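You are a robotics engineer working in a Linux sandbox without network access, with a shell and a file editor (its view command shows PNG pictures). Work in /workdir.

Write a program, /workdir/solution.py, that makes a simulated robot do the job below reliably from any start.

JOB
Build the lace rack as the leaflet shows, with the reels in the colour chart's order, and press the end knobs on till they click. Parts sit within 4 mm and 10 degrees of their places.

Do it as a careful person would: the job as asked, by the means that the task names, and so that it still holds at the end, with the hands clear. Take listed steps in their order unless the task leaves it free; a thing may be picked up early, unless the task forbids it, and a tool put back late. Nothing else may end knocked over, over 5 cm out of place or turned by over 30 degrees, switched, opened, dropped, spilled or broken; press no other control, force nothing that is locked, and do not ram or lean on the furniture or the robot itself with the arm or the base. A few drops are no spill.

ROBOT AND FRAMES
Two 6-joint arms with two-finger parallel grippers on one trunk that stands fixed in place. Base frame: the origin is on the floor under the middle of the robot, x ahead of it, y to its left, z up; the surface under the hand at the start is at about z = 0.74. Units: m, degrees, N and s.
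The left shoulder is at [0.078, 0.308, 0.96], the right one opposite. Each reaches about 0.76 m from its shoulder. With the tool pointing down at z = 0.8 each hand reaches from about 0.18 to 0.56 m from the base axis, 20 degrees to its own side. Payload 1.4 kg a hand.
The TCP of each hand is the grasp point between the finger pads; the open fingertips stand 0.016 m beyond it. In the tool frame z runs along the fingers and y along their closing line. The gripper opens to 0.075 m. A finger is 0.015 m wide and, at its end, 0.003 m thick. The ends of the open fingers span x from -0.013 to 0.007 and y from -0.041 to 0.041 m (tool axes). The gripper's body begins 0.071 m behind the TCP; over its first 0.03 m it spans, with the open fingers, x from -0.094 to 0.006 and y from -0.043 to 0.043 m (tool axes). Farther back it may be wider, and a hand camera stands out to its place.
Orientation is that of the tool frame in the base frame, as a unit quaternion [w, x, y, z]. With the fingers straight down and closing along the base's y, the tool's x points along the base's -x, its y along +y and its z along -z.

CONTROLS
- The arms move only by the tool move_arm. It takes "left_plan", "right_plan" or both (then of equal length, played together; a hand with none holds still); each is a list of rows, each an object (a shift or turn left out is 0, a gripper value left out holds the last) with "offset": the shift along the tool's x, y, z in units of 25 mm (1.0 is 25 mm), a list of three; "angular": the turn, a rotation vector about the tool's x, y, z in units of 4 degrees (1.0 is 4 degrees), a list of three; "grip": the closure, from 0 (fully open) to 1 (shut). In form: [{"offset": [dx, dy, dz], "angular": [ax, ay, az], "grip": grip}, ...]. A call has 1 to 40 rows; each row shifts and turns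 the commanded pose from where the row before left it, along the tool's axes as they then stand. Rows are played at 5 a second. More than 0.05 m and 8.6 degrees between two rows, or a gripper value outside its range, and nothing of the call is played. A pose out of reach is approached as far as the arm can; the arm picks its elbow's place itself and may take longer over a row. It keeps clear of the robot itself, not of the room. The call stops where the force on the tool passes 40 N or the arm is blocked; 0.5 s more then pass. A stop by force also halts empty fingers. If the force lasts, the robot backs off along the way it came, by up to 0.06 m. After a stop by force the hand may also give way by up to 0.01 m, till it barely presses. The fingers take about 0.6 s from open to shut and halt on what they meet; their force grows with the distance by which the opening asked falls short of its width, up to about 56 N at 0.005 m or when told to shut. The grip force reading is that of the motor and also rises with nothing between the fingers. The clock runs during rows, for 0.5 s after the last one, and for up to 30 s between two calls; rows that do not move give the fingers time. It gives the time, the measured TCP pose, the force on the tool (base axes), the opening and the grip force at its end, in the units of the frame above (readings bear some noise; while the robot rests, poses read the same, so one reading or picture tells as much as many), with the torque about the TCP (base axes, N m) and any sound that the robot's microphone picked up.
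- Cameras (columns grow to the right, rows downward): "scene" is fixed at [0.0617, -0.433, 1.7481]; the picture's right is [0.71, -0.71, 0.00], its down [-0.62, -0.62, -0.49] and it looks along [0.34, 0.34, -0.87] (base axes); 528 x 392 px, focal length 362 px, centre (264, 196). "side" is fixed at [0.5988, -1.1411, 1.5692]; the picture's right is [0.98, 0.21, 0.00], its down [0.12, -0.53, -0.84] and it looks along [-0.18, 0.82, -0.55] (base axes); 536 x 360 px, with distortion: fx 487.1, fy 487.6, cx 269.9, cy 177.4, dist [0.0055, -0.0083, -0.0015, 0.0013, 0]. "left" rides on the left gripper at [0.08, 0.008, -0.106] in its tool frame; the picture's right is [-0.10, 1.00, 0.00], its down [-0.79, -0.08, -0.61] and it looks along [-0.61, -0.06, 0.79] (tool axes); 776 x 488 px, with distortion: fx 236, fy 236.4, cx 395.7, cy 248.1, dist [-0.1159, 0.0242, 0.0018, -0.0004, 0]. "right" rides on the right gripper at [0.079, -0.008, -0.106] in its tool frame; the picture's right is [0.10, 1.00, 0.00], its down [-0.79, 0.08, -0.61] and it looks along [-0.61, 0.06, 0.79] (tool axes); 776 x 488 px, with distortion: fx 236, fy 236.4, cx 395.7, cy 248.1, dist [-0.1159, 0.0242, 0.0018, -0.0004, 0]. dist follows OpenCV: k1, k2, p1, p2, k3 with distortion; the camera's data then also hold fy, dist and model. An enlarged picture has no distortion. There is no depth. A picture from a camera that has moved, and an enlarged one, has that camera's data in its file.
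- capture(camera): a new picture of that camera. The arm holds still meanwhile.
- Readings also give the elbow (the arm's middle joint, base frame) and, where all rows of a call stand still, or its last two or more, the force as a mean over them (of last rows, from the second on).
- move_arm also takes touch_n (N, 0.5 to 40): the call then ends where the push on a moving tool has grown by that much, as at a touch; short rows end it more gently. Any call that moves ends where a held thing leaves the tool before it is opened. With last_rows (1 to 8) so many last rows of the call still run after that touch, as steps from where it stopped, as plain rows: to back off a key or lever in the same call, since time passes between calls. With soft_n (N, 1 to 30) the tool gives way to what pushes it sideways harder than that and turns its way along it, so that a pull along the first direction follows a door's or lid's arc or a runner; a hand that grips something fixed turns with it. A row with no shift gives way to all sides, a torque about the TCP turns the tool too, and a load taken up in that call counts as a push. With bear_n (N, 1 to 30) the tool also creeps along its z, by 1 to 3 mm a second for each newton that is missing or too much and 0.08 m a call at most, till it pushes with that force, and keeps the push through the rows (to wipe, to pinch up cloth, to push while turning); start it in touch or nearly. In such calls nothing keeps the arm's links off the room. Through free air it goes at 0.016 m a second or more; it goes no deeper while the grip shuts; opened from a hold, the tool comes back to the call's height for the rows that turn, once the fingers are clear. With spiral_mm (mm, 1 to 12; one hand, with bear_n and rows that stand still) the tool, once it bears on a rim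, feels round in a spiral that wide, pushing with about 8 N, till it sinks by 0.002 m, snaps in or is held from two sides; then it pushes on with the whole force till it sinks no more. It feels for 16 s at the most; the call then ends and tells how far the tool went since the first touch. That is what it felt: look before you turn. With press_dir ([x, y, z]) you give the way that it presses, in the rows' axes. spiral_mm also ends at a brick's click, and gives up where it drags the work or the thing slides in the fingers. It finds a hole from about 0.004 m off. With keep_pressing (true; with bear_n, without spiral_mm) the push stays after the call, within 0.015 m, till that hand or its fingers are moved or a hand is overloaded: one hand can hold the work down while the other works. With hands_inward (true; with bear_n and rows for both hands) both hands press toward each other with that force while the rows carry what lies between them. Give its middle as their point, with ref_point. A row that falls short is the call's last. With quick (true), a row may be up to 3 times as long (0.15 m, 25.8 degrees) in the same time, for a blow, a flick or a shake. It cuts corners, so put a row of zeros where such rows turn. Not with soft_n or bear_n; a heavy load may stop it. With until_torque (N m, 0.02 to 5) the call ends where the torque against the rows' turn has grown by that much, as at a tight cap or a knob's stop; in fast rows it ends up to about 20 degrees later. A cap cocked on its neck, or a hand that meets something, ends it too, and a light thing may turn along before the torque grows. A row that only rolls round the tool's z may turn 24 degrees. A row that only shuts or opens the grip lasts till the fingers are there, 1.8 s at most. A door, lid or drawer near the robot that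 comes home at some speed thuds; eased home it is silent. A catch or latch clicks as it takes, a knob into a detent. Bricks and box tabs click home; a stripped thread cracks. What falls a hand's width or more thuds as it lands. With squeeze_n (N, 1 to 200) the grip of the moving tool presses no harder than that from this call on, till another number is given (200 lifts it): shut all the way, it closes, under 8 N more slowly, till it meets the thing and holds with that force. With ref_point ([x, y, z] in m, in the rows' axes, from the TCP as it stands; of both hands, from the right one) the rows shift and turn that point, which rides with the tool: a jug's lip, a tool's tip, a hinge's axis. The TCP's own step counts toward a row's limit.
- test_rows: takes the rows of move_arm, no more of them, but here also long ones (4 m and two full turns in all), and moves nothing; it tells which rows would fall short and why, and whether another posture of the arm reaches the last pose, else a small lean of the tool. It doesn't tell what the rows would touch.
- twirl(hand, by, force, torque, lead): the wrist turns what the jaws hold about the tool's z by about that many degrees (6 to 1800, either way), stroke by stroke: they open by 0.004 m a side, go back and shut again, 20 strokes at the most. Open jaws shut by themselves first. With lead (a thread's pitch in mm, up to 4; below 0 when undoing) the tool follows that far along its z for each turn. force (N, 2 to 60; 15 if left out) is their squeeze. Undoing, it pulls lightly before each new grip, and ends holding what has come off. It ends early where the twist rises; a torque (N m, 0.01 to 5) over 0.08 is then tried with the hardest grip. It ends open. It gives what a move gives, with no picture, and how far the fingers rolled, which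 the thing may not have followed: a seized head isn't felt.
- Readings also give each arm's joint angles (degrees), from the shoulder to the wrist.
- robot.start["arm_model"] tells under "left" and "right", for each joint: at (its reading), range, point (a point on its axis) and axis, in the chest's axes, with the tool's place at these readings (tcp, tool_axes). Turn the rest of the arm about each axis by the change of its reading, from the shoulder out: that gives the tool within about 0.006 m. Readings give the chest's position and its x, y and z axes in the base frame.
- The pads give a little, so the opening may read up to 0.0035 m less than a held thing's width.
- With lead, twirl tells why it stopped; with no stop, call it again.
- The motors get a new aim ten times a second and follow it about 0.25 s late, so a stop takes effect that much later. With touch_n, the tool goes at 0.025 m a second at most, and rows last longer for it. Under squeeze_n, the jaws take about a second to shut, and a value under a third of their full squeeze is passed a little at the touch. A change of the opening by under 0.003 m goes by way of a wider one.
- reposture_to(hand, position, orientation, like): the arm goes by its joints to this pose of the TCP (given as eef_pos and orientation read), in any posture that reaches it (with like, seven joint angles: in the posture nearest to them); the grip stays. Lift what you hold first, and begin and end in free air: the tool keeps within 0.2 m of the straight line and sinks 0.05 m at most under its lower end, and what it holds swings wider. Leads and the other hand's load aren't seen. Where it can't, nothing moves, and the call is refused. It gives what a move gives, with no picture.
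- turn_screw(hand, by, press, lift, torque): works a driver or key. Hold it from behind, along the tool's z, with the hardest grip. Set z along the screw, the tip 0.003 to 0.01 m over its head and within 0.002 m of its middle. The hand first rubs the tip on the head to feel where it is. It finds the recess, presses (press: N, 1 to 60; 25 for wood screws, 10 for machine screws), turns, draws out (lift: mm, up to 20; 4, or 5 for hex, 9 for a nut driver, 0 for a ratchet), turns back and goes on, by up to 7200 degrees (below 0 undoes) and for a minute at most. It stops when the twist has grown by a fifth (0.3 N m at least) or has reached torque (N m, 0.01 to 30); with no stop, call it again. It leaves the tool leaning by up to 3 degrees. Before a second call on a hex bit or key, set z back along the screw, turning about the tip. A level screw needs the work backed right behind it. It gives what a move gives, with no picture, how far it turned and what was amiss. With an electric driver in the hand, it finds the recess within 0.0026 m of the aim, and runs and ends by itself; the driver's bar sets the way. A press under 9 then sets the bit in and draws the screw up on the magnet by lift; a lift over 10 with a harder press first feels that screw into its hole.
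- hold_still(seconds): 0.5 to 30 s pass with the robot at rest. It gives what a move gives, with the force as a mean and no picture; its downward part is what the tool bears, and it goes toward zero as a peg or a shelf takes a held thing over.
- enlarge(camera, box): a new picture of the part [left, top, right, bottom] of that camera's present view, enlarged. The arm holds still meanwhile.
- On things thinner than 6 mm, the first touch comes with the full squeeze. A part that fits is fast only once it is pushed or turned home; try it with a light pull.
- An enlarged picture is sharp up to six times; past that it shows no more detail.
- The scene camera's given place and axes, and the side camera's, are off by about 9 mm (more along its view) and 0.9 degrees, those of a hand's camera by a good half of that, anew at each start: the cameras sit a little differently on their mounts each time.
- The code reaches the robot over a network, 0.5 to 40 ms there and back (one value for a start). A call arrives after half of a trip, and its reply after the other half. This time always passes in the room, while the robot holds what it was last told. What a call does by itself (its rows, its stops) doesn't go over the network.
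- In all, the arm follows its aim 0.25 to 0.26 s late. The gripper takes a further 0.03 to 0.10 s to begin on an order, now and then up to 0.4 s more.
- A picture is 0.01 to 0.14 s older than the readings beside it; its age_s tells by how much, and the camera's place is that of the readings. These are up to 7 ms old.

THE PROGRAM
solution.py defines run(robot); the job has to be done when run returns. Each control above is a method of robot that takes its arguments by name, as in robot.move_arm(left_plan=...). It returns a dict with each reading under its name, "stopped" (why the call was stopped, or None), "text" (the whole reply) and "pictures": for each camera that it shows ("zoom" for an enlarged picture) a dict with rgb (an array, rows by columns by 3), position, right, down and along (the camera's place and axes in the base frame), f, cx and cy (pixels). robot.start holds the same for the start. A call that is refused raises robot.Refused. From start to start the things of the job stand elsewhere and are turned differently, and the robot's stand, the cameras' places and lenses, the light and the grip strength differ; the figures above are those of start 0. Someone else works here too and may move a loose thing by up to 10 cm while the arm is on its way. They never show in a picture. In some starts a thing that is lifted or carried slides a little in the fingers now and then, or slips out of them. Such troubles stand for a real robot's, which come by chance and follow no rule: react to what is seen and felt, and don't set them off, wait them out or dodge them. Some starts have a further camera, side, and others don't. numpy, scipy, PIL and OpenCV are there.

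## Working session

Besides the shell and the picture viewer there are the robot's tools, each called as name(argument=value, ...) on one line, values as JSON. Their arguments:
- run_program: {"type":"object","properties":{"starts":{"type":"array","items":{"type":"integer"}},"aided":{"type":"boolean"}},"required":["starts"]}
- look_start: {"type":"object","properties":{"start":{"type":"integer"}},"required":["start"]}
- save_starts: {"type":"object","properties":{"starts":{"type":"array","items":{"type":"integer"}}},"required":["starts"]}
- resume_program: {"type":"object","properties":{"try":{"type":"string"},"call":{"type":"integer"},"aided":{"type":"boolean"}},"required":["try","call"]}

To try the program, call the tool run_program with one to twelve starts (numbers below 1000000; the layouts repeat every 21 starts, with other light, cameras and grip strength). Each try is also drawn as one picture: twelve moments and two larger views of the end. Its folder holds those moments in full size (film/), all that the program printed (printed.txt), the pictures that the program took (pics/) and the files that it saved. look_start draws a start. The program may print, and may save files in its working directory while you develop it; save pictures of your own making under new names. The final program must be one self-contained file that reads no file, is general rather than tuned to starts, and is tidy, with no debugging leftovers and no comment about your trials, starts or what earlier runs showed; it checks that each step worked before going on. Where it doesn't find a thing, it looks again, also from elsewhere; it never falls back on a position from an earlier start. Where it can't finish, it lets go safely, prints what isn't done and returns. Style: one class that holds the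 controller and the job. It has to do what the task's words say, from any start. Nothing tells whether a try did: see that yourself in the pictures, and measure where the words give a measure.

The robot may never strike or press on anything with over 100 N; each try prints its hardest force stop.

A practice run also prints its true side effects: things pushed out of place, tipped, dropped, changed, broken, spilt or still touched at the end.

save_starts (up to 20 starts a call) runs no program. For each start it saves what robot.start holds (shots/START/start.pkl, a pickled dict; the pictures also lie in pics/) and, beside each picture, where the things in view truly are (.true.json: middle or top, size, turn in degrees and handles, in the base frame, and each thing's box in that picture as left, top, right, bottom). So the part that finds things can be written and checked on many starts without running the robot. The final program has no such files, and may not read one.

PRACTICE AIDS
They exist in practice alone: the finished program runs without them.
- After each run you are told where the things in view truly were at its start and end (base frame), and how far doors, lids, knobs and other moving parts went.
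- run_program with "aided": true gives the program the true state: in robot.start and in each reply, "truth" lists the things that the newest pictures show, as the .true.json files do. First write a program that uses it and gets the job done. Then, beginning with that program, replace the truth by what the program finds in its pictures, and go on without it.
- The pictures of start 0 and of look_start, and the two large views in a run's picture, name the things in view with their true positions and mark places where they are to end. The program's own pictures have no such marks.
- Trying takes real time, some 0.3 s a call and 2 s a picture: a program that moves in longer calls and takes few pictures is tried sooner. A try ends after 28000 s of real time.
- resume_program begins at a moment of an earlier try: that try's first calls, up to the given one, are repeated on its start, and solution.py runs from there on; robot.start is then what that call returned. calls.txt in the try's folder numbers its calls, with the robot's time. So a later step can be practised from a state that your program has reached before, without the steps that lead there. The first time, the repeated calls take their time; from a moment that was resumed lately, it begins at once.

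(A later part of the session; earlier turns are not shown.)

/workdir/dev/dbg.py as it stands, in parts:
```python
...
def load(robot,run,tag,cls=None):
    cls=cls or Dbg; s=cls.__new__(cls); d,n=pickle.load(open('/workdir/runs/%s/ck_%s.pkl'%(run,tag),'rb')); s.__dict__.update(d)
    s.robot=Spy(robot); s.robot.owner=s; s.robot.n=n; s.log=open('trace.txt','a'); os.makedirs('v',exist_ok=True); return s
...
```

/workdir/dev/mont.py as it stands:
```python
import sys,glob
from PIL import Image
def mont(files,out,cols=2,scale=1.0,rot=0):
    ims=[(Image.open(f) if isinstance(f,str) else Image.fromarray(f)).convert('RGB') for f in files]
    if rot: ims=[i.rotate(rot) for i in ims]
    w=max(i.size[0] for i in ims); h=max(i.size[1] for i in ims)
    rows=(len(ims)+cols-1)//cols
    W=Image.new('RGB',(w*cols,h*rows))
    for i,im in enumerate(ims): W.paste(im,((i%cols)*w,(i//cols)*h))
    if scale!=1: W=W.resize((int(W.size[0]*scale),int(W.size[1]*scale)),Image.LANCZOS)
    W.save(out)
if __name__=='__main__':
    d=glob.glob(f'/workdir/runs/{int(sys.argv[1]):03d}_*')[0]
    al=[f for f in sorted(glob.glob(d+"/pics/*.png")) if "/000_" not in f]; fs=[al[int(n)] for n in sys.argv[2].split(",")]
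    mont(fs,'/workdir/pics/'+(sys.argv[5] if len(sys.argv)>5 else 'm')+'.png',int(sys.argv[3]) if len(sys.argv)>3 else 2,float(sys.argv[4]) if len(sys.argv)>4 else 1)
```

```bash
cd /workdir/dev; cat last.py; PYTHONPATH=.:$PYTHONPATH python3 last.py 030; ls ../runs/030_start252 ../runs/030_start252/film; tail -3 ../runs/030_start252/calls.txt | cut -c1-300
```

```text
import sys,glob,cv2,numpy as np
from PIL import Image
import mont
ims=[]
for d in sorted(glob.glob('/workdir/runs/%s_start*'%sys.argv[1]),key=lambda d:int(d.split('start')[1])):
    f=sorted(glob.glob(d+'/pics/*.png'),key=lambda f:int(f.split('/')[-1].split('_')[0]))[-1]
    im=cv2.resize(np.array(Image.open(f).convert('RGB')),(517,325),interpolation=cv2.INTER_AREA)
    cv2.putText(im,d.split('start')[1],(5,22),0,0.7,(255,0,0),2); ims.append(im)
mont.mont(ims,'/workdir/pics/m.png',3,1)
../runs/030_start252:
calls.txt
film
film.png
pics
printed.txt
solution.py

../runs/030_start252/film:
00_0s.png
01_39s.png
02_108s.png
03_161s.png
04_225s.png
05_313s.png
06_435s.png
07_601s.png
08_825s.png
09_965s.png
10_1136s.png
11_1299s.png
790 1296.0 s move_arm
791 1296.0 s enlarge
792 1299.4 s move_arm
```

View /workdir/pics/m.png

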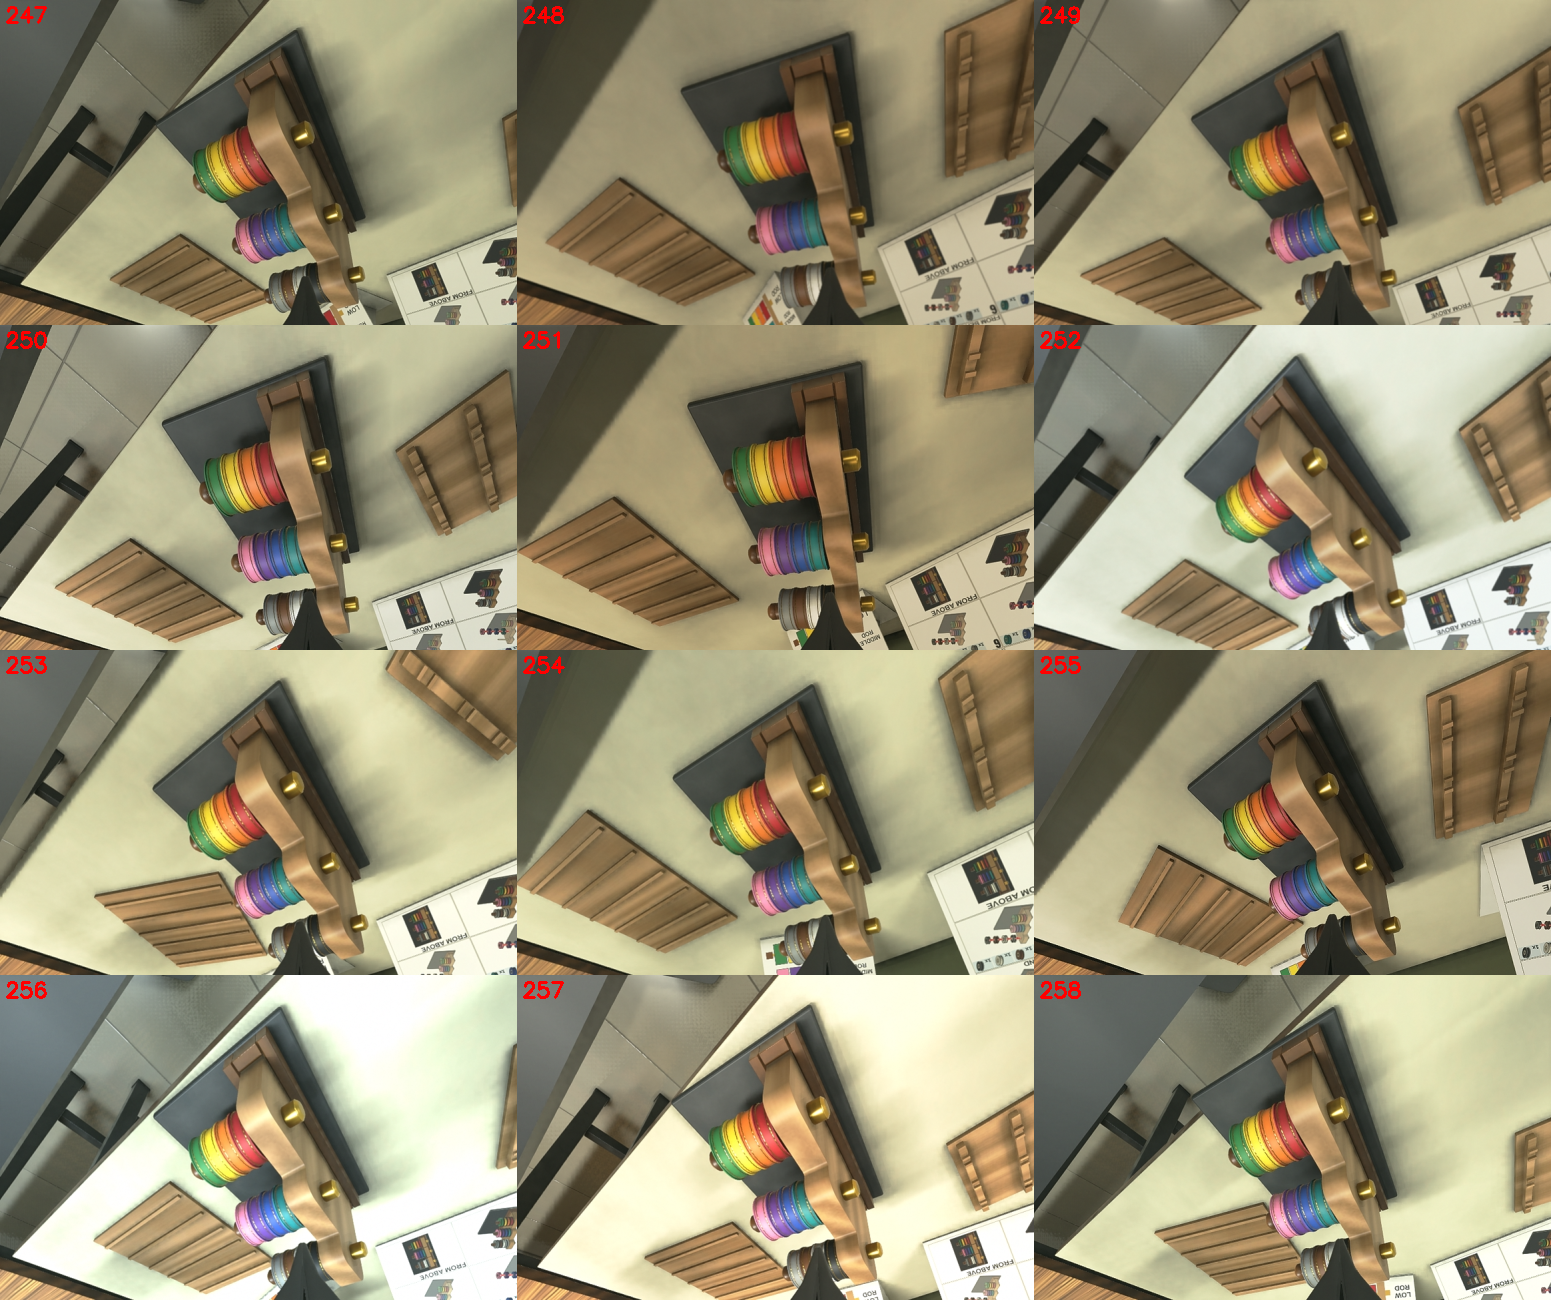

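View /workdir/runs/030_start252/film.png

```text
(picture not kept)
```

```bash
cd /workdir/dev; cat > lastr.py <<'EOF'
import sys,glob,cv2,json,numpy as np
from PIL import Image
import mont
ims=[]
for d in sorted(glob.glob('/workdir/runs/%s_start*'%sys.argv[1]),key=lambda d:int(d.split('start')[1])):
    fs=sorted(glob.glob(d+'/pics/*.png'),key=lambda f:int(f.split('/')[-1].split('_')[0]))
    for f in fs[::-1]:
        j=json.load(open(f[:-4]+'.json'))
        if j['along'][1]>0.15 and j['position'][1]<0.03: break
    im=cv2.resize(np.array(Image.open(f).convert('RGB')),(517,325),interpolation=cv2.INTER_AREA)
    cv2.putText(im,d.split('start')[1]+' '+f.split('/')[-1],(5,22),0,0.7,(255,0,0),2); ims.append(im)
mont.mont(ims,'/workdir/pics/m2.png',3,1)
EOF
PYTHONPATH=.:$PYTHONPATH python3 lastr.py 030; cd ../runs; for s in 250 252 254; do echo == $s; grep -nvE "^[0-9]+ [0-9.]+ s (move_arm|enlarge|capture)$" 030_start$s/calls.txt | cut -c1-250 | head -20; done; ls 030_start252/pics | wc -l; ls 030_start252/pics | tail -6; cat 030_start252/pics/$(ls 030_start252/pics | grep json | tail -1)
```

```text
== 250
== 252
577:577 856.7 s reposture_to
580:580 858.6 s reposture_to
657:657 1022.5 s reposture_to
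660:660 1024.5 s reposture_to
682:682 1082.2 s reposture_to
703:703 1136.6 s reposture_to
706:706 1138.4 s reposture_to
== 254
502
837_zoom.json
837_zoom.png
839_zoom.json
839_zoom.png
847_zoom.json
847_zoom.png
{"position": [0.2035, 0.2029, 1.097], "right": [0.5972, 0.8006, 0.0485], "down": [0.377, -0.3335, 0.8641], "along": [0.708, -0.4977, -0.501], "f": 425.2, "cx": 463.7, "cy": 452.7, "age_s": 0.048}
```

View /workdir/pics/m2.png

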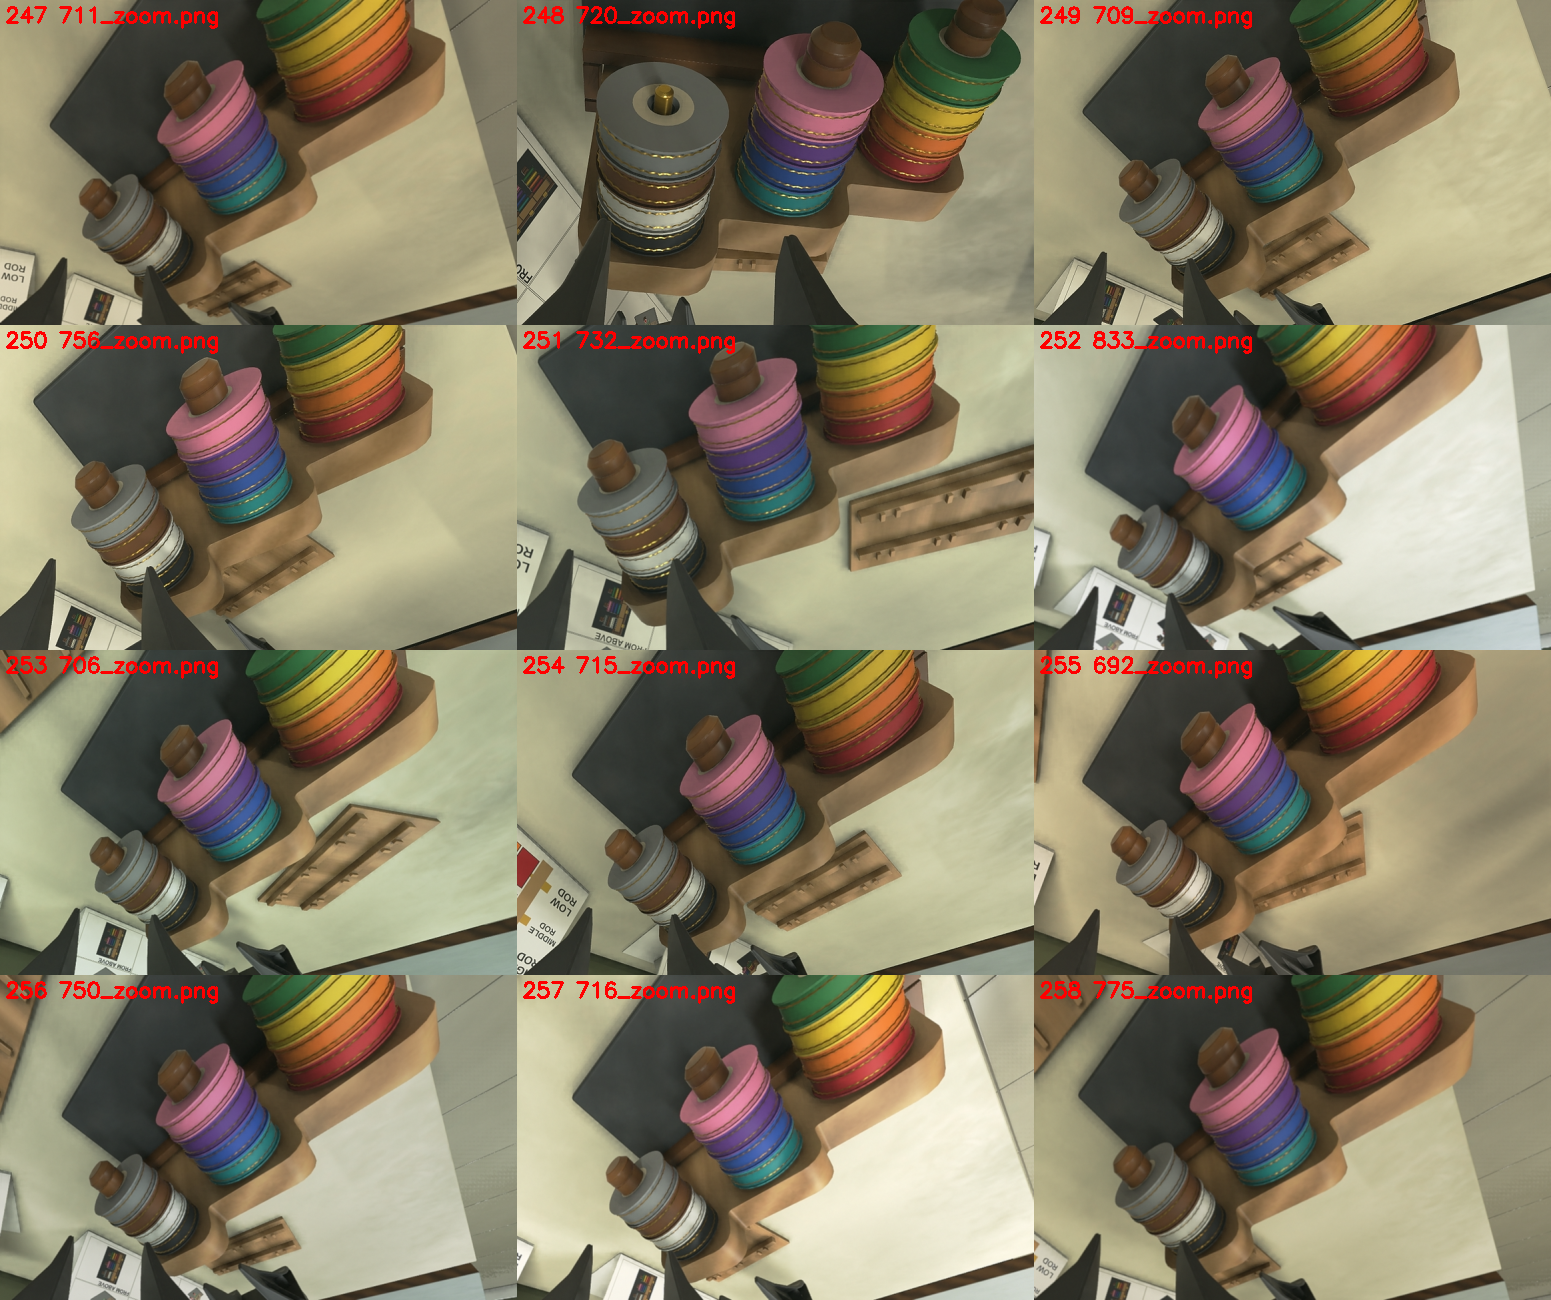

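```bash
cd /workdir/dev; cat > seq.py <<'EOF'
import sys,glob,cv2,json,numpy as np
from PIL import Image
import mont
d,a,b=sys.argv[1],int(sys.argv[2]),int(sys.argv[3]); n=int(sys.argv[4]) if len(sys.argv)>4 else 4
ims=[]
for f in sorted(glob.glob('/workdir/runs/%s/pics/*.png'%d),key=lambda f:int(f.split('/')[-1].split('_')[0])):
    k=int(f.split('/')[-1].split('_')[0])
    if a<=k<=b:
        w=1552//n; im=cv2.resize(np.array(Image.open(f).convert('RGB')),(w,w*488//776),interpolation=cv2.INTER_AREA)
        cv2.putText(im,f.split('/')[-1][:-4],(5,18),0,0.55,(255,0,0),2); ims.append(im)
print(len(ims)); mont.mont(ims,'/workdir/pics/m3.png',n,1)
EOF
ls ../runs/030_start248/pics | grep png | sort -n | tail -42 | tr '\n' ' '; tail -100 ../runs/030_start248/calls.txt | tr '\n' ';'; PYTHONPATH=.:$PYTHONPATH python3 seq.py 030_start248 675 730
```

```text
576_zoom.png 578_zoom.png 590_left.png 592_zoom.png 597_zoom.png 599_zoom.png 603_zoom.png 606_zoom.png 611_zoom.png 615_zoom.png 617_zoom.png 625_zoom.png 630_zoom.png 635_zoom.png 636_zoom.png 637_right.png 638_zoom.png 640_zoom.png 653_zoom.png 655_zoom.png 660_zoom.png 663_zoom.png 667_zoom.png 669_zoom.png 674_zoom.png 678_zoom.png 680_zoom.png 685_zoom.png 690_zoom.png 694_zoom.png 695_zoom.png 696_zoom.png 697_zoom.png 699_zoom.png 713_zoom.png 715_zoom.png 717_zoom.png 720_zoom.png 722_zoom.png 726_zoom.png 728_zoom.png 736_zoom.png 587 799.4 s enlarge;588 799.6 s enlarge;589 800.1 s capture;590 800.3 s enlarge;591 802.5 s move_arm;592 802.5 s enlarge;593 804.0 s move_arm;594 804.9 s move_arm;595 805.8 s move_arm;596 807.5 s move_arm;597 809.7 s move_arm;598 811.0 s move_arm;599 812.3 s move_arm;600 813.5 s move_arm;601 814.4 s move_arm;602 815.3 s move_arm;603 816.2 s move_arm;604 817.5 s move_arm;605 817.6 s enlarge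;606 822.5 s move_arm;607 822.5 s enlarge;608 827.4 s move_arm;609 833.1 s move_arm;610 835.1 s move_arm;611 838.1 s move_arm;612 838.1 s enlarge;613 839.8 s move_arm;614 839.8 s enlarge;615 841.7 s move_arm;616 842.6 s move_arm;617 844.8 s move_arm;618 844.8 s enlarge;619 862.5 s move_arm;620 862.5 s enlarge;621 864.7 s move_arm;622 865.6 s move_arm;623 866.5 s move_arm;624 868.1 s move_arm;625 868.1 s enlarge;626 875.8 s move_arm;627 876.8 s move_arm;628 880.8 s move_arm;629 880.8 s enlarge;630 882.3 s move_arm;631 882.3 s enlarge;632 884.0 s move_arm;633 884.9 s move_arm;634 886.6 s move_arm;635 886.6 s enlarge;636 893.5 s move_arm;637 894.7 s move_arm;638 899.2 s move_arm;639 900.5 s move_arm;640 900.5 s enlarge;641 902.1 s move_arm;642 903.0 s move_arm;643 904.4 s move_arm;644 904.4 s enlarge;645 904.6 s enlarge;646 905.2 s enlarge;647 905.4 s enlarge;648 907.3 s move_arm;649 907.3 s enlarge;650 908.7 s move_arm;651 909.6 s move_arm;652 911.3 s move_arm;653 912.7 s move_arm;654 914.0 s move_arm;655 916.1 s move_arm;656 917.1 s move_arm;657 918.4 s move_arm;658 919.5 s move_arm;659 920.4 s move_arm;660 921.4 s move_arm;661 922.3 s move_arm;662 923.6 s move_arm;663 923.6 s enlarge;664 928.0 s move_arm;665 928.0 s enlarge;666 930.1 s move_arm;667 930.1 s enlarge;668 933.2 s move_arm;669 933.2 s enlarge;670 937.6 s move_arm;671 937.6 s enlarge;672 942.0 s move_arm;673 943.3 s move_arm;674 948.5 s move_arm;675 948.6 s enlarge;676 951.5 s move_arm;677 951.5 s enlarge;678 954.6 s move_arm;679 955.7 s move_arm;680 957.9 s move_arm;681 959.2 s move_arm;682 960.1 s move_arm;683 961.5 s move_arm;684 963.9 s move_arm;685 963.9 s enlarge;686 967.8 s move_arm;16
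```

View /workdir/pics/m3.png

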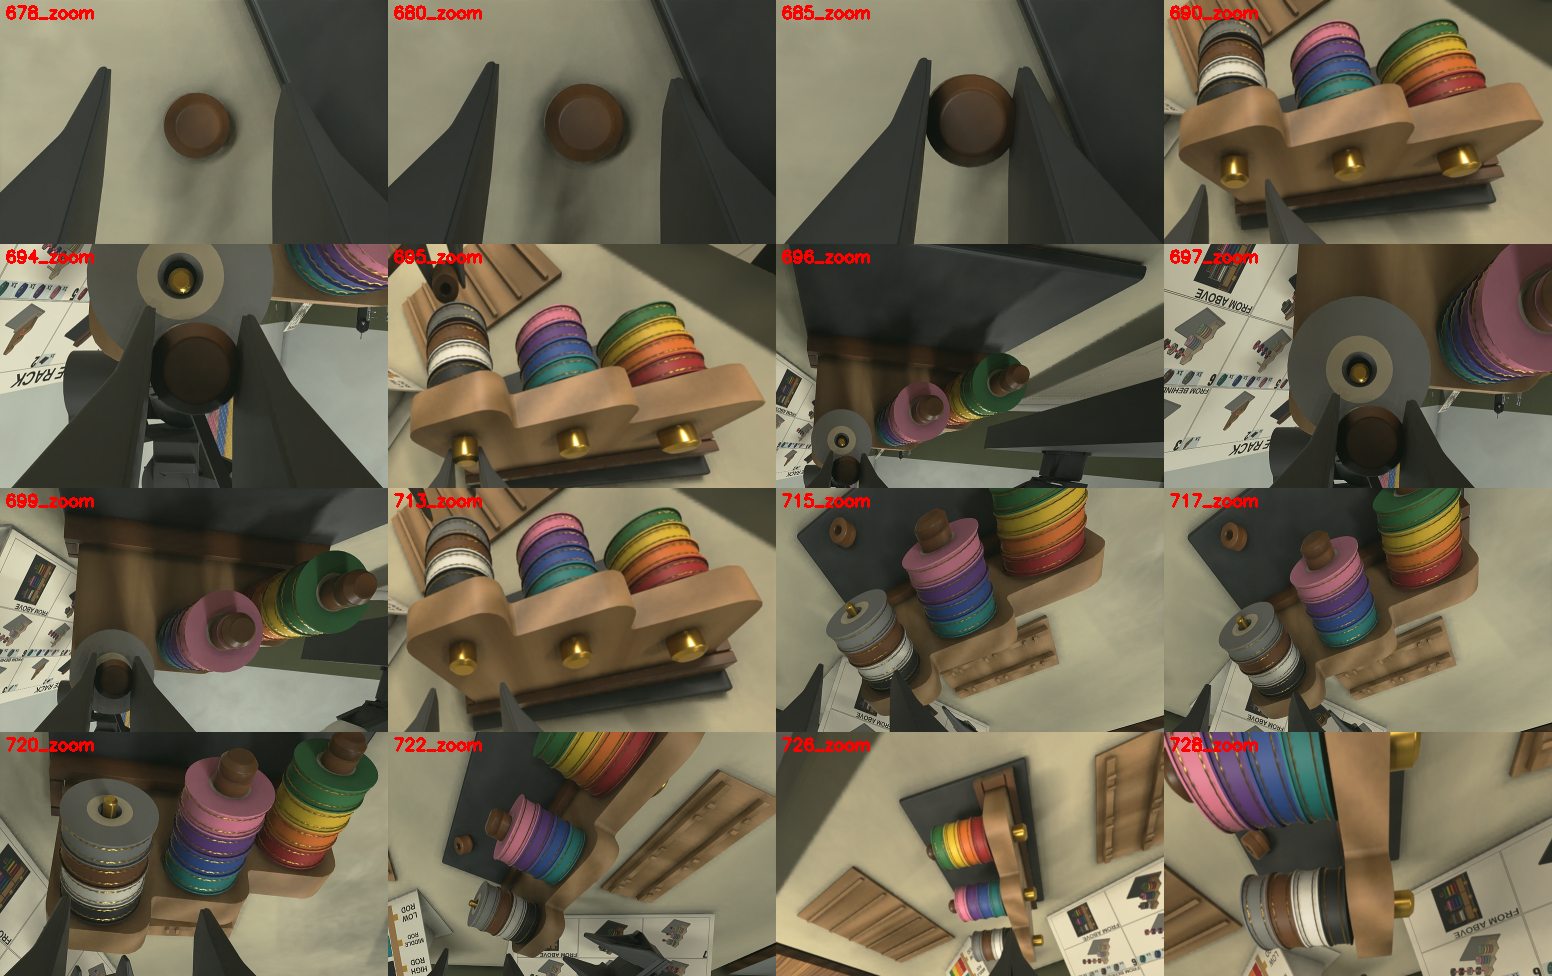

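View /workdir/runs/030_start248/film.png

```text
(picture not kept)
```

```bash
cd /workdir/runs; cat ../dev/dbg.py; grep -hE "heard" 02[2-5]_*/trace.txt | sed -E 's/.*(heard.*)/\1/' | cut -c1-80 | sort | uniq -c | sort -rn | head -20
```

```text
"""dev wrapper: logs every picture with the filter's state, prints to trace.txt"""
import pickle, copy, time, os, traceback
from job import *
np.set_printoptions(suppress=True, precision=1, linewidth=170)
def mmdeg(v): return np.r_[v[:3]/MM, v[3:]/DEG]
class Spy:
    def __init__(s, r): s.r=r; s.start=r.start; s.Refused=r.Refused; s.last=r.start; s.truth=r.start.get('truth'); s.t=0; s.n=0
    def __getattr__(s, k):
        f=getattr(s.r,k)
        def g(**a):
            out=f(**a); s.n+=1; s.last=out; s.t=out.get('t',s.t)
            if out.get('truth'): s.truth=out['truth']
            if k not in('capture','enlarge'):
                ex=[l for l in out['text'].split('\n') if not l.startswith(('left_','right_','chest','t:','truth')) and 'joints allow' not in l]
                if ex: s.owner.say('  >>',ex)
            return out
        return g
class Dbg(LaceRack):
    def __init__(s, robot):
        spy=Spy(robot); spy.owner=s; s.log=open('trace.txt','a'); s.npic=0; os.makedirs('v',exist_ok=True); super().__init__(spy)
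    def say(s,*a): print('%5.0f %3d'%(s.robot.t,s.robot.n),*a,file=s.log,flush=True)
    def snap(s): return copy.deepcopy({k:v for k,v in s.__dict__.items() if k not in('robot','log')})
    def picture(s,hand,*a,**k):
        v=super().picture(hand,*a,**k); s.npic+=1; v.n=s.npic; d=s.snap()
        for arm in d['arms'].values(): arm.lens.rgb=np.zeros((488,776,0),np.uint8); arm.lens.blurred={}
        pickle.dump((d,v,s.robot.truth),open('v/%03d.pkl'%s.npic,'wb')); return v
    def match(s,view,name):
        T=s.where(name,(view.hand,'camera')); f=super().match(view,name)
        if f: s.say('   pic',getattr(view,'n',0),view.hand,'z%.1f'%(view.fx/236),name,'n',f.count,'sup %.2f sur %.1f'%(f.support,f.surprise),"fat %.2f"%f.debug[4],mmdeg(gap(T,f.pose)))
        else: s.say('   pic',getattr(view,'n',0),view.hand,name,'not in view')
        return f
    def true(s,name):
        key={'base':'base','upright':'upright'}.get(name,'rod' if name in RODS else 'reel' if name in REELS else 'knob')
        T=s.where(name); c=apply(T,np.array({'base':[0,0,.017],'upright':[0,0,.084]}.get(name,[0,0,0.])))
        ts=sorted([t for t in s.robot.truth or [] if key in t['name']],key=lambda t:norm(t['centre']-c))
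        if ts: s.say('   truth',name,(np.array(ts[0]['centre'])/MM),'yaw',ts[0]['yaw'],'tilt',ts[0].get('tilt'),'| belief-truth',(c-ts[0]['centre'])/MM,'yaw %.1f'%heading(T))
        return ts[0] if ts else None
def restore(run,n,cls=LaceRack):
    import glob
    d,v,tr=pickle.load(open(glob.glob('/workdir/runs/%s/v/%03d.pkl'%(run,n))[0],'rb')); s=cls.__new__(cls); s.edge=0.23; s.planned=TABLE_TOP[:0]; s.hints=[]; s.fallen={}; s.__dict__.update(d); [a.__dict__.setdefault("blocked",[]) for a in s.arms.values()]; return s,v,tr
def overlay(v,fits):
    im=v.rgb.copy()
    for f in fits:
        if f:
            for p,g in zip(*f.debug[:2]): cv2.circle(im,(int(p[0]*8),int(p[1]*8)),9,(0,255,0) if g>0.3 else (255,0,0),-1,cv2.LINE_AA,3)
    return im
def show(ims,cols=2,scale=1,name='m'):
    import mont; mont.mont(ims,'/workdir/pics/%s.png'%name,cols,scale)
import json, glob
def truth_of(start):
    th={}
    for f in glob.glob(f'/workdir/shots/{start%21}/**/*.true.json',recursive=True):
        d=json.load(open(f)); d=d if isinstance(d,list) else d.get('things',d)
        for t in d: th[(t['name'],tuple(np.round(t['centre'],2)))]=t
    g=lambda n:[t for (k,_),t in th.items() if n in k]; out={}
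    for n in('base','upright'): t=g(n)[0]; out[n]=pose([*t['centre'][:2],TABLE])@spin(Z,t['yaw'])
    for n,t in zip(RODS,sorted(g('rod'),key=lambda t:t['centre'][0])): out[n]=pose(t['centre'])@spin(Z,(t['yaw']+90)%180-180)
    C=np.array([t['centre'] for t in g('reel')]); D=C[:,None]-C; m=(np.abs(norm(D,axis=2)-0.055)<0.004)&(D[...,1]>0); a=unit(D[m].mean(0)); u=np.cross(a,Z)
    A_,U=C@a,C@u; grid=[['black','yellow','teal','green'],['blue','brown','purple','pink'],['grey','red','white','orange']]
    i=np.round((U-U.min())/0.09); j=np.round((A_.max()-A_)/0.055); o=(C-i[:,None]*0.09*u+j[:,None]*0.055*a).mean(0)
    for i in range(3):
        for j in range(4): out[grid[i][j]]=pose(o+i*0.09*u-j*0.055*a)@spin(Z,np.arctan2(a[1],a[0])/DEG)
    return out
class Off(Dbg):
    def say(s,*a):
        if s.verbose: print(*a)
    verbose=True
    def goto(s,run,n):
        d,v,_=restore(run,n)
        for h in SIDE: s.take_joints(h,d.arms[h].joints); s.arms[h].width=d.arms[h].width
        return v
def _note(s,*w): s.say(*[mmdeg(x) if isinstance(x,np.ndarray) and x.shape==(6,) else ('%.4f'%x if isinstance(x,float) else x) for x in w])
Dbg.note=_note
def _save(s,tag):
    d=s.snap(); pickle.dump((d,s.robot.n),open('ck_%s.pkl'%tag,'wb')); s.say('CHECKPOINT',tag,'call',s.robot.n); print('ck',tag,s.robot.n)
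Dbg.save=_save
def load(robot,run,tag,cls=None):
    cls=cls or Dbg; s=cls.__new__(cls); d,n=pickle.load(open('/workdir/runs/%s/ck_%s.pkl'%(run,tag),'rb')); s.__dict__.update(d)
    s.robot=Spy(robot); s.robot.owner=s; s.robot.n=n; s.log=open('trace.txt','a'); os.makedirs('v',exist_ok=True); return s
def cheat_survey(s,start):
    T=truth_of(start)
    for h in SIDE: s.park(h)
    for n in T: s.put(n,None,T[n],spread((1,1,0.3),(0.1,0.1,0.5)) if n in('base','upright') else spread(1,(0.1,0.5,1.5)))
    for h,k in SIDE.items():
        zs=[]; ws=[]
        for p,yaw,t in(([0.30,0.06*k,1.0],-10*k,10),([0.33,0.18*k,1.0],45*k,20),([0.29,0.40*k,1.01],5*k,10)):
            s.travel(h,downward(p,yaw,t)); v=s.picture(h)
            for n in('base','upright'): s.measure(v,n,0.6)
            zs.append(s.picture(h,apply(s.where(h),finger_shape(OPEN).edges[:,:3]),border=25))
        zs[-1].rgb=np.max([z.rgb for z in zs],0); s.measure(zs[-1],h)
        s.park(h)
    106 heard: snap']
      3 heard: snap', 'stops so far: 1']
      2 heard: thud']
      2 heard: snap', 'stops so far: 2']
      2 heard: snap', 'stops so far: 1, the hardest at 40 N']
```

```bash
cd /workdir/dev; grep -n -A62 "def press_knob" src/50_job.py; d=../runs/025_start206; n=$(grep -n "STEP.*second knob\|second knob" $d/trace.txt | head -1 | cut -d: -f1); grep -n -B14 -A16 "heard" $d/trace.txt | cut -c1-260 | head -120
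```

```text
506:    def press_knob(self, level):
507-        """Starts a knob on a rod and presses it on till it snaps, against the other hand on the rod's head."""
508-        def at(depth, up=0):
509-            return pose((ROD_HALF + KNOB_HALF - depth * MM, 0, up * MM)) @ spin(Z, 180) @ turn
510-
511-        def squeeze(force, rows):
512-            self.send(**{hand: self.rows_along(hand, [joints[hand]] * rows, force * SIDE[hand] * along)
513-                         for hand in SIDE})
514-
515-        rod, name, last, turn = RODS[level], KNOBS[level], CHART[level][-1], np.eye(4)
516-        if self.steadied:
517-            self.withdraw('left')
518-        self.park('left')
519-        if name not in self.known:
520-            self.search(name)
521-        if self.best_hold('right', name, PRESSING_HOLDS)[0] < 0.6:
522-            self.move_knob(name, apply(self.where('base'), np.array([0.135, -0.08, 0]))[:2])
523-        self.pick('right', name, PRESSING_HOLDS)
524-        turn = self.turn_for('right', rod, [at(-45, 26), at(-30), at(13)], [rod, last])[0]
525-        self.bring('right', rod, at(-45, 26))
526-        self.steady(rod)
527-        self.arms['right'].way_out = self.tool_for('right', rod, at(-35))
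528-        for attempt in range(4):
529-            self.lead_to('right', rod, at(-20, 26))
530-            self.check_hold('right')
531-            self.rock_upright()
532-            self.loosen(rod, spread((1, 0, 0), (0, 1, 0.7)), self.where('upright') @ pose(HOLES[level]))
533-            self.look('left', ['upright', rod, name, last])
534-            self.look('right', ['upright', 'base', last, rod])
535-            self.look('right', [last, rod, name], apply(self.where(rod), hoops([65], 38)))
536-            self.note('knob', self.miss(name, rod, at(0)) / MM, gap(at(-20, 26), self.where(name, rod)))
537-            self.lead_to('right', rod, at(-10))
538-            self.look('right', ['upright', name, last])
539-            self.note('knob', self.miss(name, rod, at(0)) / MM)
540-            self.line_up('right', rod, at(-4), KNOB_HALF * X, Y + Z, 1 * MM)
541-            self.heard = ''
542-            if attempt:
543-                self.lead_to('right', rod, at(9), 4 * MM, 0)
544-                self.circle('right', rod, at(9), (2, 3.5, 5, 6.5))
545-            self.lead_to('right', rod, at(13), 4 * MM, 0)
546-            self.note('by joints', self.miss(name, rod, at(0)) / MM)
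547-            joints = {'left': self.arms['left'].joints,
548-                      'right': self.joints_for('right', self.tool_for('right', rod, at(13)))}
549-            along = self.where(rod)[:3, 0]
550-            for force in (3, 6, 9, 13)[:attempt + 3]:
551-                if 'snap' not in self.heard and 'click' not in self.heard:
552-                    squeeze(force, 4)
553-                    self.note('press', force, self.miss(name, rod, at(0)) / MM, self.where('left', rod)[:3, 3] / MM)
554-            squeeze(0, 8)
555-            if 'snap' in self.heard or 'click' in self.heard:
556-                break
557-            self.note('NO SNAP')
558-            self.lead_to('right', rod, at(-20), 5 * MM, 0)
559-        else:
560-            raise Trouble('the %s does not snap on' % name)
561-        self.let_go('right', rod, spread(2, 2))
562-        self.put(name, rod, at(10), spread((2, 0.5, 0.5), 1))
563-        self.hang_reels(level, 4, 0)
564-        self.withdraw('right', 40 * MM)
565-
566-    def finish_rod(self, level):
567-        """Pushes a rod home again, since its knob has pressed it back, and looks at the knob."""
568-        self.steady(RODS[level])
1103-  830 570    pic 197 right z3.7 low rod n 12 sup 0.98 sur 0.6 fat 0.09 [ 0.   0.1  0.  -0.  -0.   0.1]
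1104-  830 570    pic 197 right z3.7 first knob n 46 sup 0.65 sur 0.7 fat 0.08 [-0.2  0.1  0.  -0.   0.4 -0.1]
1105-  830 570    pic 197 right z3.7 first knob n 50 sup 0.68 sur 0.6 fat 0.02 [-1.1  0.1 -0.1 -0.   1.1 -0.1]
1106-  830 570 knob [21.9 -1.4 27.7] [-1.9  0.7  2.1  0.5  2.9 -0. ]
1107-  833 572    pic 198 right z1.7 upright n 23 sup 0.50 sur 1.0 fat 0.02 [ 0.  -0.4  1.   0.3  0.1  0. ]
1108-  833 572    pic 198 right z1.7 upright n 23 sup 0.58 sur 0.8 fat -0.03 [-0.2 -0.4  1.   0.3  0.6 -0.1]
1109-  833 572    pic 198 right z1.7 first knob n 45 sup 0.75 sur 0.6 fat -0.05 [ 0.1  0.1 -0.2  0.   0.2  0.2]
1110-  833 572    pic 198 right z1.7 first knob n 54 sup 0.80 sur 0.3 fat 0.01 [ 0.8  0.2 -0.1  0.   0.3  1.3]
1111-  833 572    pic 198 right z1.7 green n 52 sup 0.61 sur 0.9 fat 0.01 [ 0.2  0.1 -0.7  0.   0.2  0. ]
1112-  833 572 knob [ 8.8  0.4 -0.8]
1113-  834 573   line up [-0.8  1.3  0.6]
1114-  835 574   line up [-0.2 -0.4 -0.2]
1115-  837 575 by joints [-1.9 -1.7 -1.4]
1116-  838 576 press 3 [-3.6 -1.3  0.1] [-68.6  -0.3   2. ]
1117:  840 577   >> ['heard: snap']
1118-  840 577 press 6 [-10.4  -0.4   0.9] [-67.1  -0.3   3.1]
1119-  844 580 STEP checking the first knob
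1120-  845 581 pushed 115 [ 0.1  0.1  0.1 -0.5  0.1 -0. ] [-0.1, 1.2, 2.7]
1121-  846 582 pushed 114 [ 1.4 -0.   0.8 -0.3  0.3 -0.2] [3.7, 2.9, -3.0]
1122-  847 583 pushed 114 [ 0.2 -0.3 -0.5 -0.2 -0.1 -0. ] [1.4, 1.0, -0.4]
1123-  850 586    pic 199 left z1.0 upright n 71 sup 0.66 sur 1.4 fat 0.04 [-1.4  1.   0.1  0.   1.   0.2]
1124-  850 586    pic 199 left z1.0 low rod n 31 sup 0.60 sur 0.2 fat 0.12 [-0.3 -0.1 -0.1 -0.   0.3 -0.1]
1125-  850 586 home [-0.6 -0.1 -0.1 -0.   0.2 -0.1]
1126-  855 588    pic 200 right z1.9 upright n 31 sup 0.80 sur 0.9 fat -0.01 [ 0.1 -1.3 -0.3 -0.2  0.1 -0.1]
1127-  855 588    pic 200 right z1.9 first knob n 77 sup 0.66 sur 1.2 fat -0.12 [ 0.   2.2 -1.2 -0.  -0.7 -0.5]
1128-  855 588    pic 200 right z1.9 green n 86 sup 0.78 sur 1.6 fat -0.03 [ 2.3  0.6 -2.   0.   2.2  0.4]
1129-  855 588 knob at [ 99.2 -76.   64.5] [65.6 -0.1 -0. ]
1130-  855 588 STEP the second knob
1131-  866 590 PICK second knob left 1.4149
1132-  871 593    pic 201 left z4.7 second knob n 88 sup 0.67 sur 1.3 fat 0.11 [ 0.1 -2.7 -0.8 -0.1  0.  -0.1]
1133-  873 595    pic 202 left z4.9 second knob n 88 sup 0.66 sur 1.1 fat 0.13 [ 0.2 -1.4 -0.3 -0.1  0.   0.1]
--
1181-  928 626    pic 211 right z1.0 middle rod n 11 sup 0.73 sur 0.4 fat -0.25 [-0.1  0.1  0.  -0.  -0.   0.1]
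1182-  928 627    pic 212 right z3.7 pink n 69 sup 0.73 sur 0.8 fat -0.04 [-0.1 -0.2  0.2  0.  -0.   0. ]
1183-  928 627    pic 212 right z3.7 middle rod n 11 sup 0.97 sur 0.8 fat 0.09 [ 0.  -0.2 -0.   0.   0.  -0.1]
1184-  928 627    pic 212 right z3.7 second knob n 50 sup 0.71 sur 0.7 fat 0.07 [-0.2  0.1 -0.2 -0.  -0.  -0.2]
1185-  928 627    pic 212 right z3.7 second knob n 51 sup 0.73 sur 0.7 fat -0.01 [-1.  -0.  -0.2 -0.1 -0.5 -0.5]
1186-  928 627 knob [19.3 -2.8 28.5] [ 0.7  2.  -3.2  0.4 -1.7 -2.2]
1187-  932 628   >> ['stops so far: 1, the hardest at 40 N']
1188-  932 629    pic 213 right z1.9 upright n 25 sup 0.82 sur 0.6 fat -0.00 [ 0.3 -0.5 -0.5 -0.1  0.   0. ]
1189-  932 629    pic 213 right z1.9 second knob n 50 sup 0.76 sur 0.6 fat 0.00 [-0.  -0.1 -0.1 -0.  -0.1 -0.1]
1190-  932 629    pic 213 right z1.9 second knob n 59 sup 0.80 sur 0.4 fat -0.01 [ 0.3 -0.1 -0.1 -0.  -0.5 -0.4]
1191-  932 629    pic 213 right z1.9 pink n 53 sup 0.58 sur 0.9 fat 0.01 [ 0.2 -0.   0.6  0.1 -0.1  0. ]
1192-  932 629 knob [ 8.7 -0.5 -0.3]
1193-  934 630   >> ['stops so far: 1, the hardest at 40 N']
1194-  934 630   line up [ 1.2  0.7 -0.6]
1195:  935 631   >> ['heard: snap', 'stops so far: 1, the hardest at 40 N']
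1196-  935 631 by joints [-9.1 -0.9 -0.2]
1197-  937 632   >> ['stops so far: 1, the hardest at 40 N']
1198-  939 633   >> ['stops so far: 1, the hardest at 40 N']
1199-  940 634   >> ['stops so far: 1, the hardest at 40 N']
1200-  940 634 STEP checking the second knob
1201-  941 635   >> ['stops so far: 1, the hardest at 40 N']
1202-  941 635 pushed 115 [ 0.1  0.8  0.7 -0.2 -0.5 -0. ] [-5.1, 0.6, 0.9]
1203-  942 636   >> ['stops so far: 1, the hardest at 40 N']
1204-  942 636 pushed 114 [ 0.9  1.1  2.  -0.5 -0.2  0.2] [-4.3, 0.6, 0.8]
1205-  943 637   >> ['stops so far: 1, the hardest at 40 N']
1206-  943 637 pushed 114 [-0.6  0.5  0.3 -0.1 -0.2  0. ] [0.1, -0.4, 1.7]
1207-  944 638   >> ['stops so far: 1, the hardest at 40 N']
1208-  946 639   >> ['stops so far: 1, the hardest at 40 N']
1209-  946 640    pic 214 left z1.9 upright n 80 sup 0.74 sur 1.5 fat -0.14 [-1.8 -0.1  0.7 -0.1  0.   0.1]
1210-  946 640    pic 214 left z1.9 middle rod n 31 sup 0.60 sur 0.4 fat 0.03 [-0.3  0.1 -0.2 -0.   0.3 -0.1]
1211-  946 640 home [-0.3 -0.  -0.2  0.   0.3 -0.1]
--
1461- 1120 725    pic 245 right z3.6 grey n 68 sup 0.79 sur 1.0 fat -0.02 [-0.  -0.1  0.3  0.   0.  -0. ]
1462- 1120 725    pic 245 right z3.6 high rod n 11 sup 0.96 sur 0.7 fat 0.02 [-0.  -0.   0.2  0.  -0.1 -0. ]
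1463- 1120 725    pic 245 right z3.6 third knob n 42 sup 0.61 sur 0.8 fat 0.17 [-0.3 -0.1 -0.1 -0.  -0.   0.5]
1464- 1120 725    pic 245 right z3.6 third knob n 48 sup 0.69 sur 0.6 fat 0.04 [-1.7  0.1 -0.1 -0.   0.   2. ]
1465- 1120 725 knob [17.5  1.4 31.2] [ 2.5 -5.3  0.4 -0.1  1.2  2. ]
1466- 1124 726   >> ['stops so far: 1, the hardest at 40 N']
1467- 1124 727    pic 246 right z2.1 upright n 30 sup 0.78 sur 0.7 fat -0.09 [-0.1 -0.7 -0.7  0.  -0.   0. ]
1468- 1124 727    pic 246 right z2.1 third knob n 50 sup 0.68 sur 0.8 fat 0.09 [-0.3  0.1  0.   0.   0.2  0.5]
1469- 1124 727    pic 246 right z2.1 third knob n 59 sup 0.76 sur 0.3 fat 0.02 [-0.7  0.2  0.  -0.   0.   1.6]
1470- 1124 727    pic 246 right z2.1 grey n 49 sup 0.55 sur 1.0 fat 0.06 [ 0.4 -0.1  0.6  0.1 -0.2 -0. ]
1471- 1124 727    pic 246 right z2.1 grey n 49 sup 0.61 sur 2.1 fat -0.00 [ 2.3  0.4  0.3 -0.  -3.4 -5. ]
1472- 1124 727 knob [11.  -2.2 -1.4]
1473- 1125 728   >> ['stops so far: 1, the hardest at 40 N']
1474- 1125 728   line up [ 0.3 -0.9  0.2]
1475: 1127 729   >> ['heard: snap', 'stops so far: 1, the hardest at 40 N']
1476- 1127 729 by joints [-9.9 -0.2  0.2]
1477- 1129 730   >> ['stops so far: 1, the hardest at 40 N']
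1478- 1130 731   >> ['stops so far: 1, the hardest at 40 N']
1479- 1132 732   >> ['stops so far: 1, the hardest at 40 N']
1480- 1132 732 STEP checking the third knob
1481- 1133 733   >> ['stops so far: 1, the hardest at 40 N']
1482- 1133 733 pushed 115 [-0.2  0.  -0.9 -0.  -0.8  0. ] [-1.4, 2.7, 1.4]
1483- 1134 734   >> ['stops so far: 1, the hardest at 40 N']
1484- 1134 734 pushed 114 [ 0.3  0.   0.1 -0.2 -0.1  0. ] [3.9, 3.5, 0.8]
1485- 1135 735   >> ['stops so far: 1, the hardest at 40 N']
1486- 1135 735 pushed 114 [-0.6 -0.2 -0.7 -0.1 -0.2 -0.3] [-7.5, -0.2, -0.6]
1487- 1136 736   >> ['stops so far: 1, the hardest at 40 N']
1488- 1137 737   >> ['stops so far: 1, the hardest at 40 N']
1489- 1137 738    pic 247 left z1.9 upright n 79 sup 0.73 sur 1.7 fat -0.17 [-2.   0.7  0.6  0.1 -0.3  0.2]
1490- 1137 738    pic 247 left z1.9 high rod n 31 sup 0.73 sur 0.9 fat 0.07 [ 0.4 -0.3 -0.2 -0.   0.7 -0.9]
1491- 1137 738 home [-0.6 -0.4 -0.3 -0.   0.7 -0.9]
```

```bash
cd /workdir; cat > solution.py <<'EOF'
def run(robot):
    print(robot.start['text'])
    robot.capture(camera='right'); robot.capture(camera='left')
    robot.enlarge(camera='right', box=[290, 190, 490, 316])
    print(robot.hold_still(seconds=1)['text'])
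EOF
```

```text
(no output)
```

resume_program(try="030_start248", call=654)

```text
start 248: the program ran to its end; ended at 917 s after 4 calls; force stops 0; side effects: lr knob0 is still touched; lr rod2 is still touched; picture: runs/031_start248/film.png
truly, at the start (base frame, m): rack base middle [0.308, 0.006, 0.757], turned 174.0 degrees; stepped upright middle [0.402, 0.48, 0.824], turned -109.0 degrees; brass rod middle [0.41, 0.267, 0.764], turned -15.0 degrees; lace reel middle [0.474, -0.3, 0.776], turned 90.0 degrees; lace reel middle [0.466, -0.41, 0.776], turned 90.0 degrees; lace reel middle [0.294, -0.287, 0.776], turned 92.0 degrees; lace reel middle [0.286, -0.396, 0.776], turned 90.0 degrees; brass rod middle [0.464, 0.253, 0.764], turned 165.0 degrees; lace reel middle [0.29, -0.342, 0.776], turned 90.0 degrees; lace reel middle [0.388, -0.239, 0.776], turned 90.0 degrees; lace reel middle [0.38, -0.348, 0.776], turned 90.0 degrees; lace reel middle [0.376, -0.403, 0.776], turned 90.0 degrees; brass rod middle [0.516, 0.24, 0.764], turned -15.0 degrees; lace reel middle [0.299, -0.232, 0.776], turned 90.0 degrees; lace reel middle [0.47, -0.355, 0.776], turned 90.0 degrees; lace reel middle [0.384, -0.294, 0.776], turned 90.0 degrees
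truly, at the end (base frame, m): rack base middle [0.398, 0.011, 0.757], turned -111.0 degrees; stepped upright middle [0.414, 0.053, 0.836], turned -111.0 degrees; brass rod middle [0.332, 0.05, 0.818], turned -5.0 degrees; lace reel middle [0.334, 0.058, 0.817], turned 68.0 degrees; lace reel middle [0.328, 0.041, 0.816], turned 25.0 degrees; lace reel middle [0.321, 0.024, 0.814], turned 6.0 degrees; lace reel middle [0.315, 0.007, 0.813], turned -13.0 degrees; brass rod middle [0.402, 0.021, 0.853], turned -4.0 degrees; lace reel middle [0.405, 0.029, 0.852], turned -14.0 degrees; lace reel middle [0.398, 0.012, 0.851], turned -14.0 degrees; lace reel middle [0.392, -0.005, 0.849], turned -14.0 degrees; lace reel middle [0.386, -0.021, 0.848], turned 68.0 degrees; brass rod middle [0.472, -0.006, 0.888], turned -3.0 degrees; lace reel middle [0.474, 0.001, 0.887], turned -18.0 degrees; lace reel middle [0.468, -0.016, 0.886], turned -13.0 degrees; lace reel middle [0.462, -0.033, 0.884], turned -13.0 degrees
t: 915.1
left_eef_pos: [0.4955, 0.0544, 0.8967]
left_orientation: [-0.28, -0.454, 0.767, -0.356]
left_force: [-2.7, 3.9, 0.8]
left_wrist_torque: [-0.08, 0.02, -0.02]
left_grip_width: 0.0188
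left_grip_force: 51.0
left_joint angles: [10.9, 54.5, 0.0, 67.3, 53.7, 36.3, 74.4]
left_elbow: [0.2902, 0.258, 1.1151]
right_eef_pos: [0.4452, -0.0764, 0.8793]
right_orientation: [0.422, -0.483, 0.71, 0.292]
right_force: [-4.4, -7.0, 0.9]
right_wrist_torque: [-0.02, 0.07, 0.02]
right_grip_width: 0.0216
right_grip_force: 51.0
right_joint angles: [17.3, 19.5, 0.0, 124.7, -13.5, 46.3, -30.3]
right_elbow: [0.166, -0.2696, 1.2097]
left joints allow a turn about the tool's z of: [200.0, -40.0]
right joints allow a turn about the tool's z of: [150.0, -90.0]
chest position: [-0.0001, 0.0, 0.9602]
chest axes: [[1.0, 0.0, 0.0], [0.0, 1.0, 0.0], [0.0, 0.0, 1.0]]
heard: snap
t: 916.7
left_eef_pos: [0.4955, 0.0545, 0.8967]
left_orientation: [-0.28, -0.455, 0.767, -0.356]
left_force: [-3.4, 3.6, 1.4]
left_mean force: [-3.48, 4.13, 1.07]
left_wrist_torque: [-0.04, -0.05, -0.03]
left_grip_width: 0.0188
left_grip_force: 51.2
left_joint angles: [10.9, 54.5, 0.0, 67.3, 53.7, 36.3, 74.4]
left_elbow: [0.2902, 0.258, 1.1151]
right_eef_pos: [0.4452, -0.0764, 0.8793]
right_orientation: [0.423, -0.482, 0.71, 0.292]
right_force: [-5.6, -6.6, 1.2]
right_mean force: [-5.35, -6.78, 1.39]
right_wrist_torque: [-0.02, 0.1, 0.06]
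right_grip_width: 0.0216
right_grip_force: 51.6
right_joint angles: [17.3, 19.5, 0.0, 124.7, -13.5, 46.3, -30.3]
right_elbow: [0.166, -0.2696, 1.2097]
chest position: [-0.0001, 0.0, 0.9602]
chest axes: [[1.0, 0.0, 0.0], [0.0, 1.0, 0.0], [0.0, 0.0, 1.0]]
```

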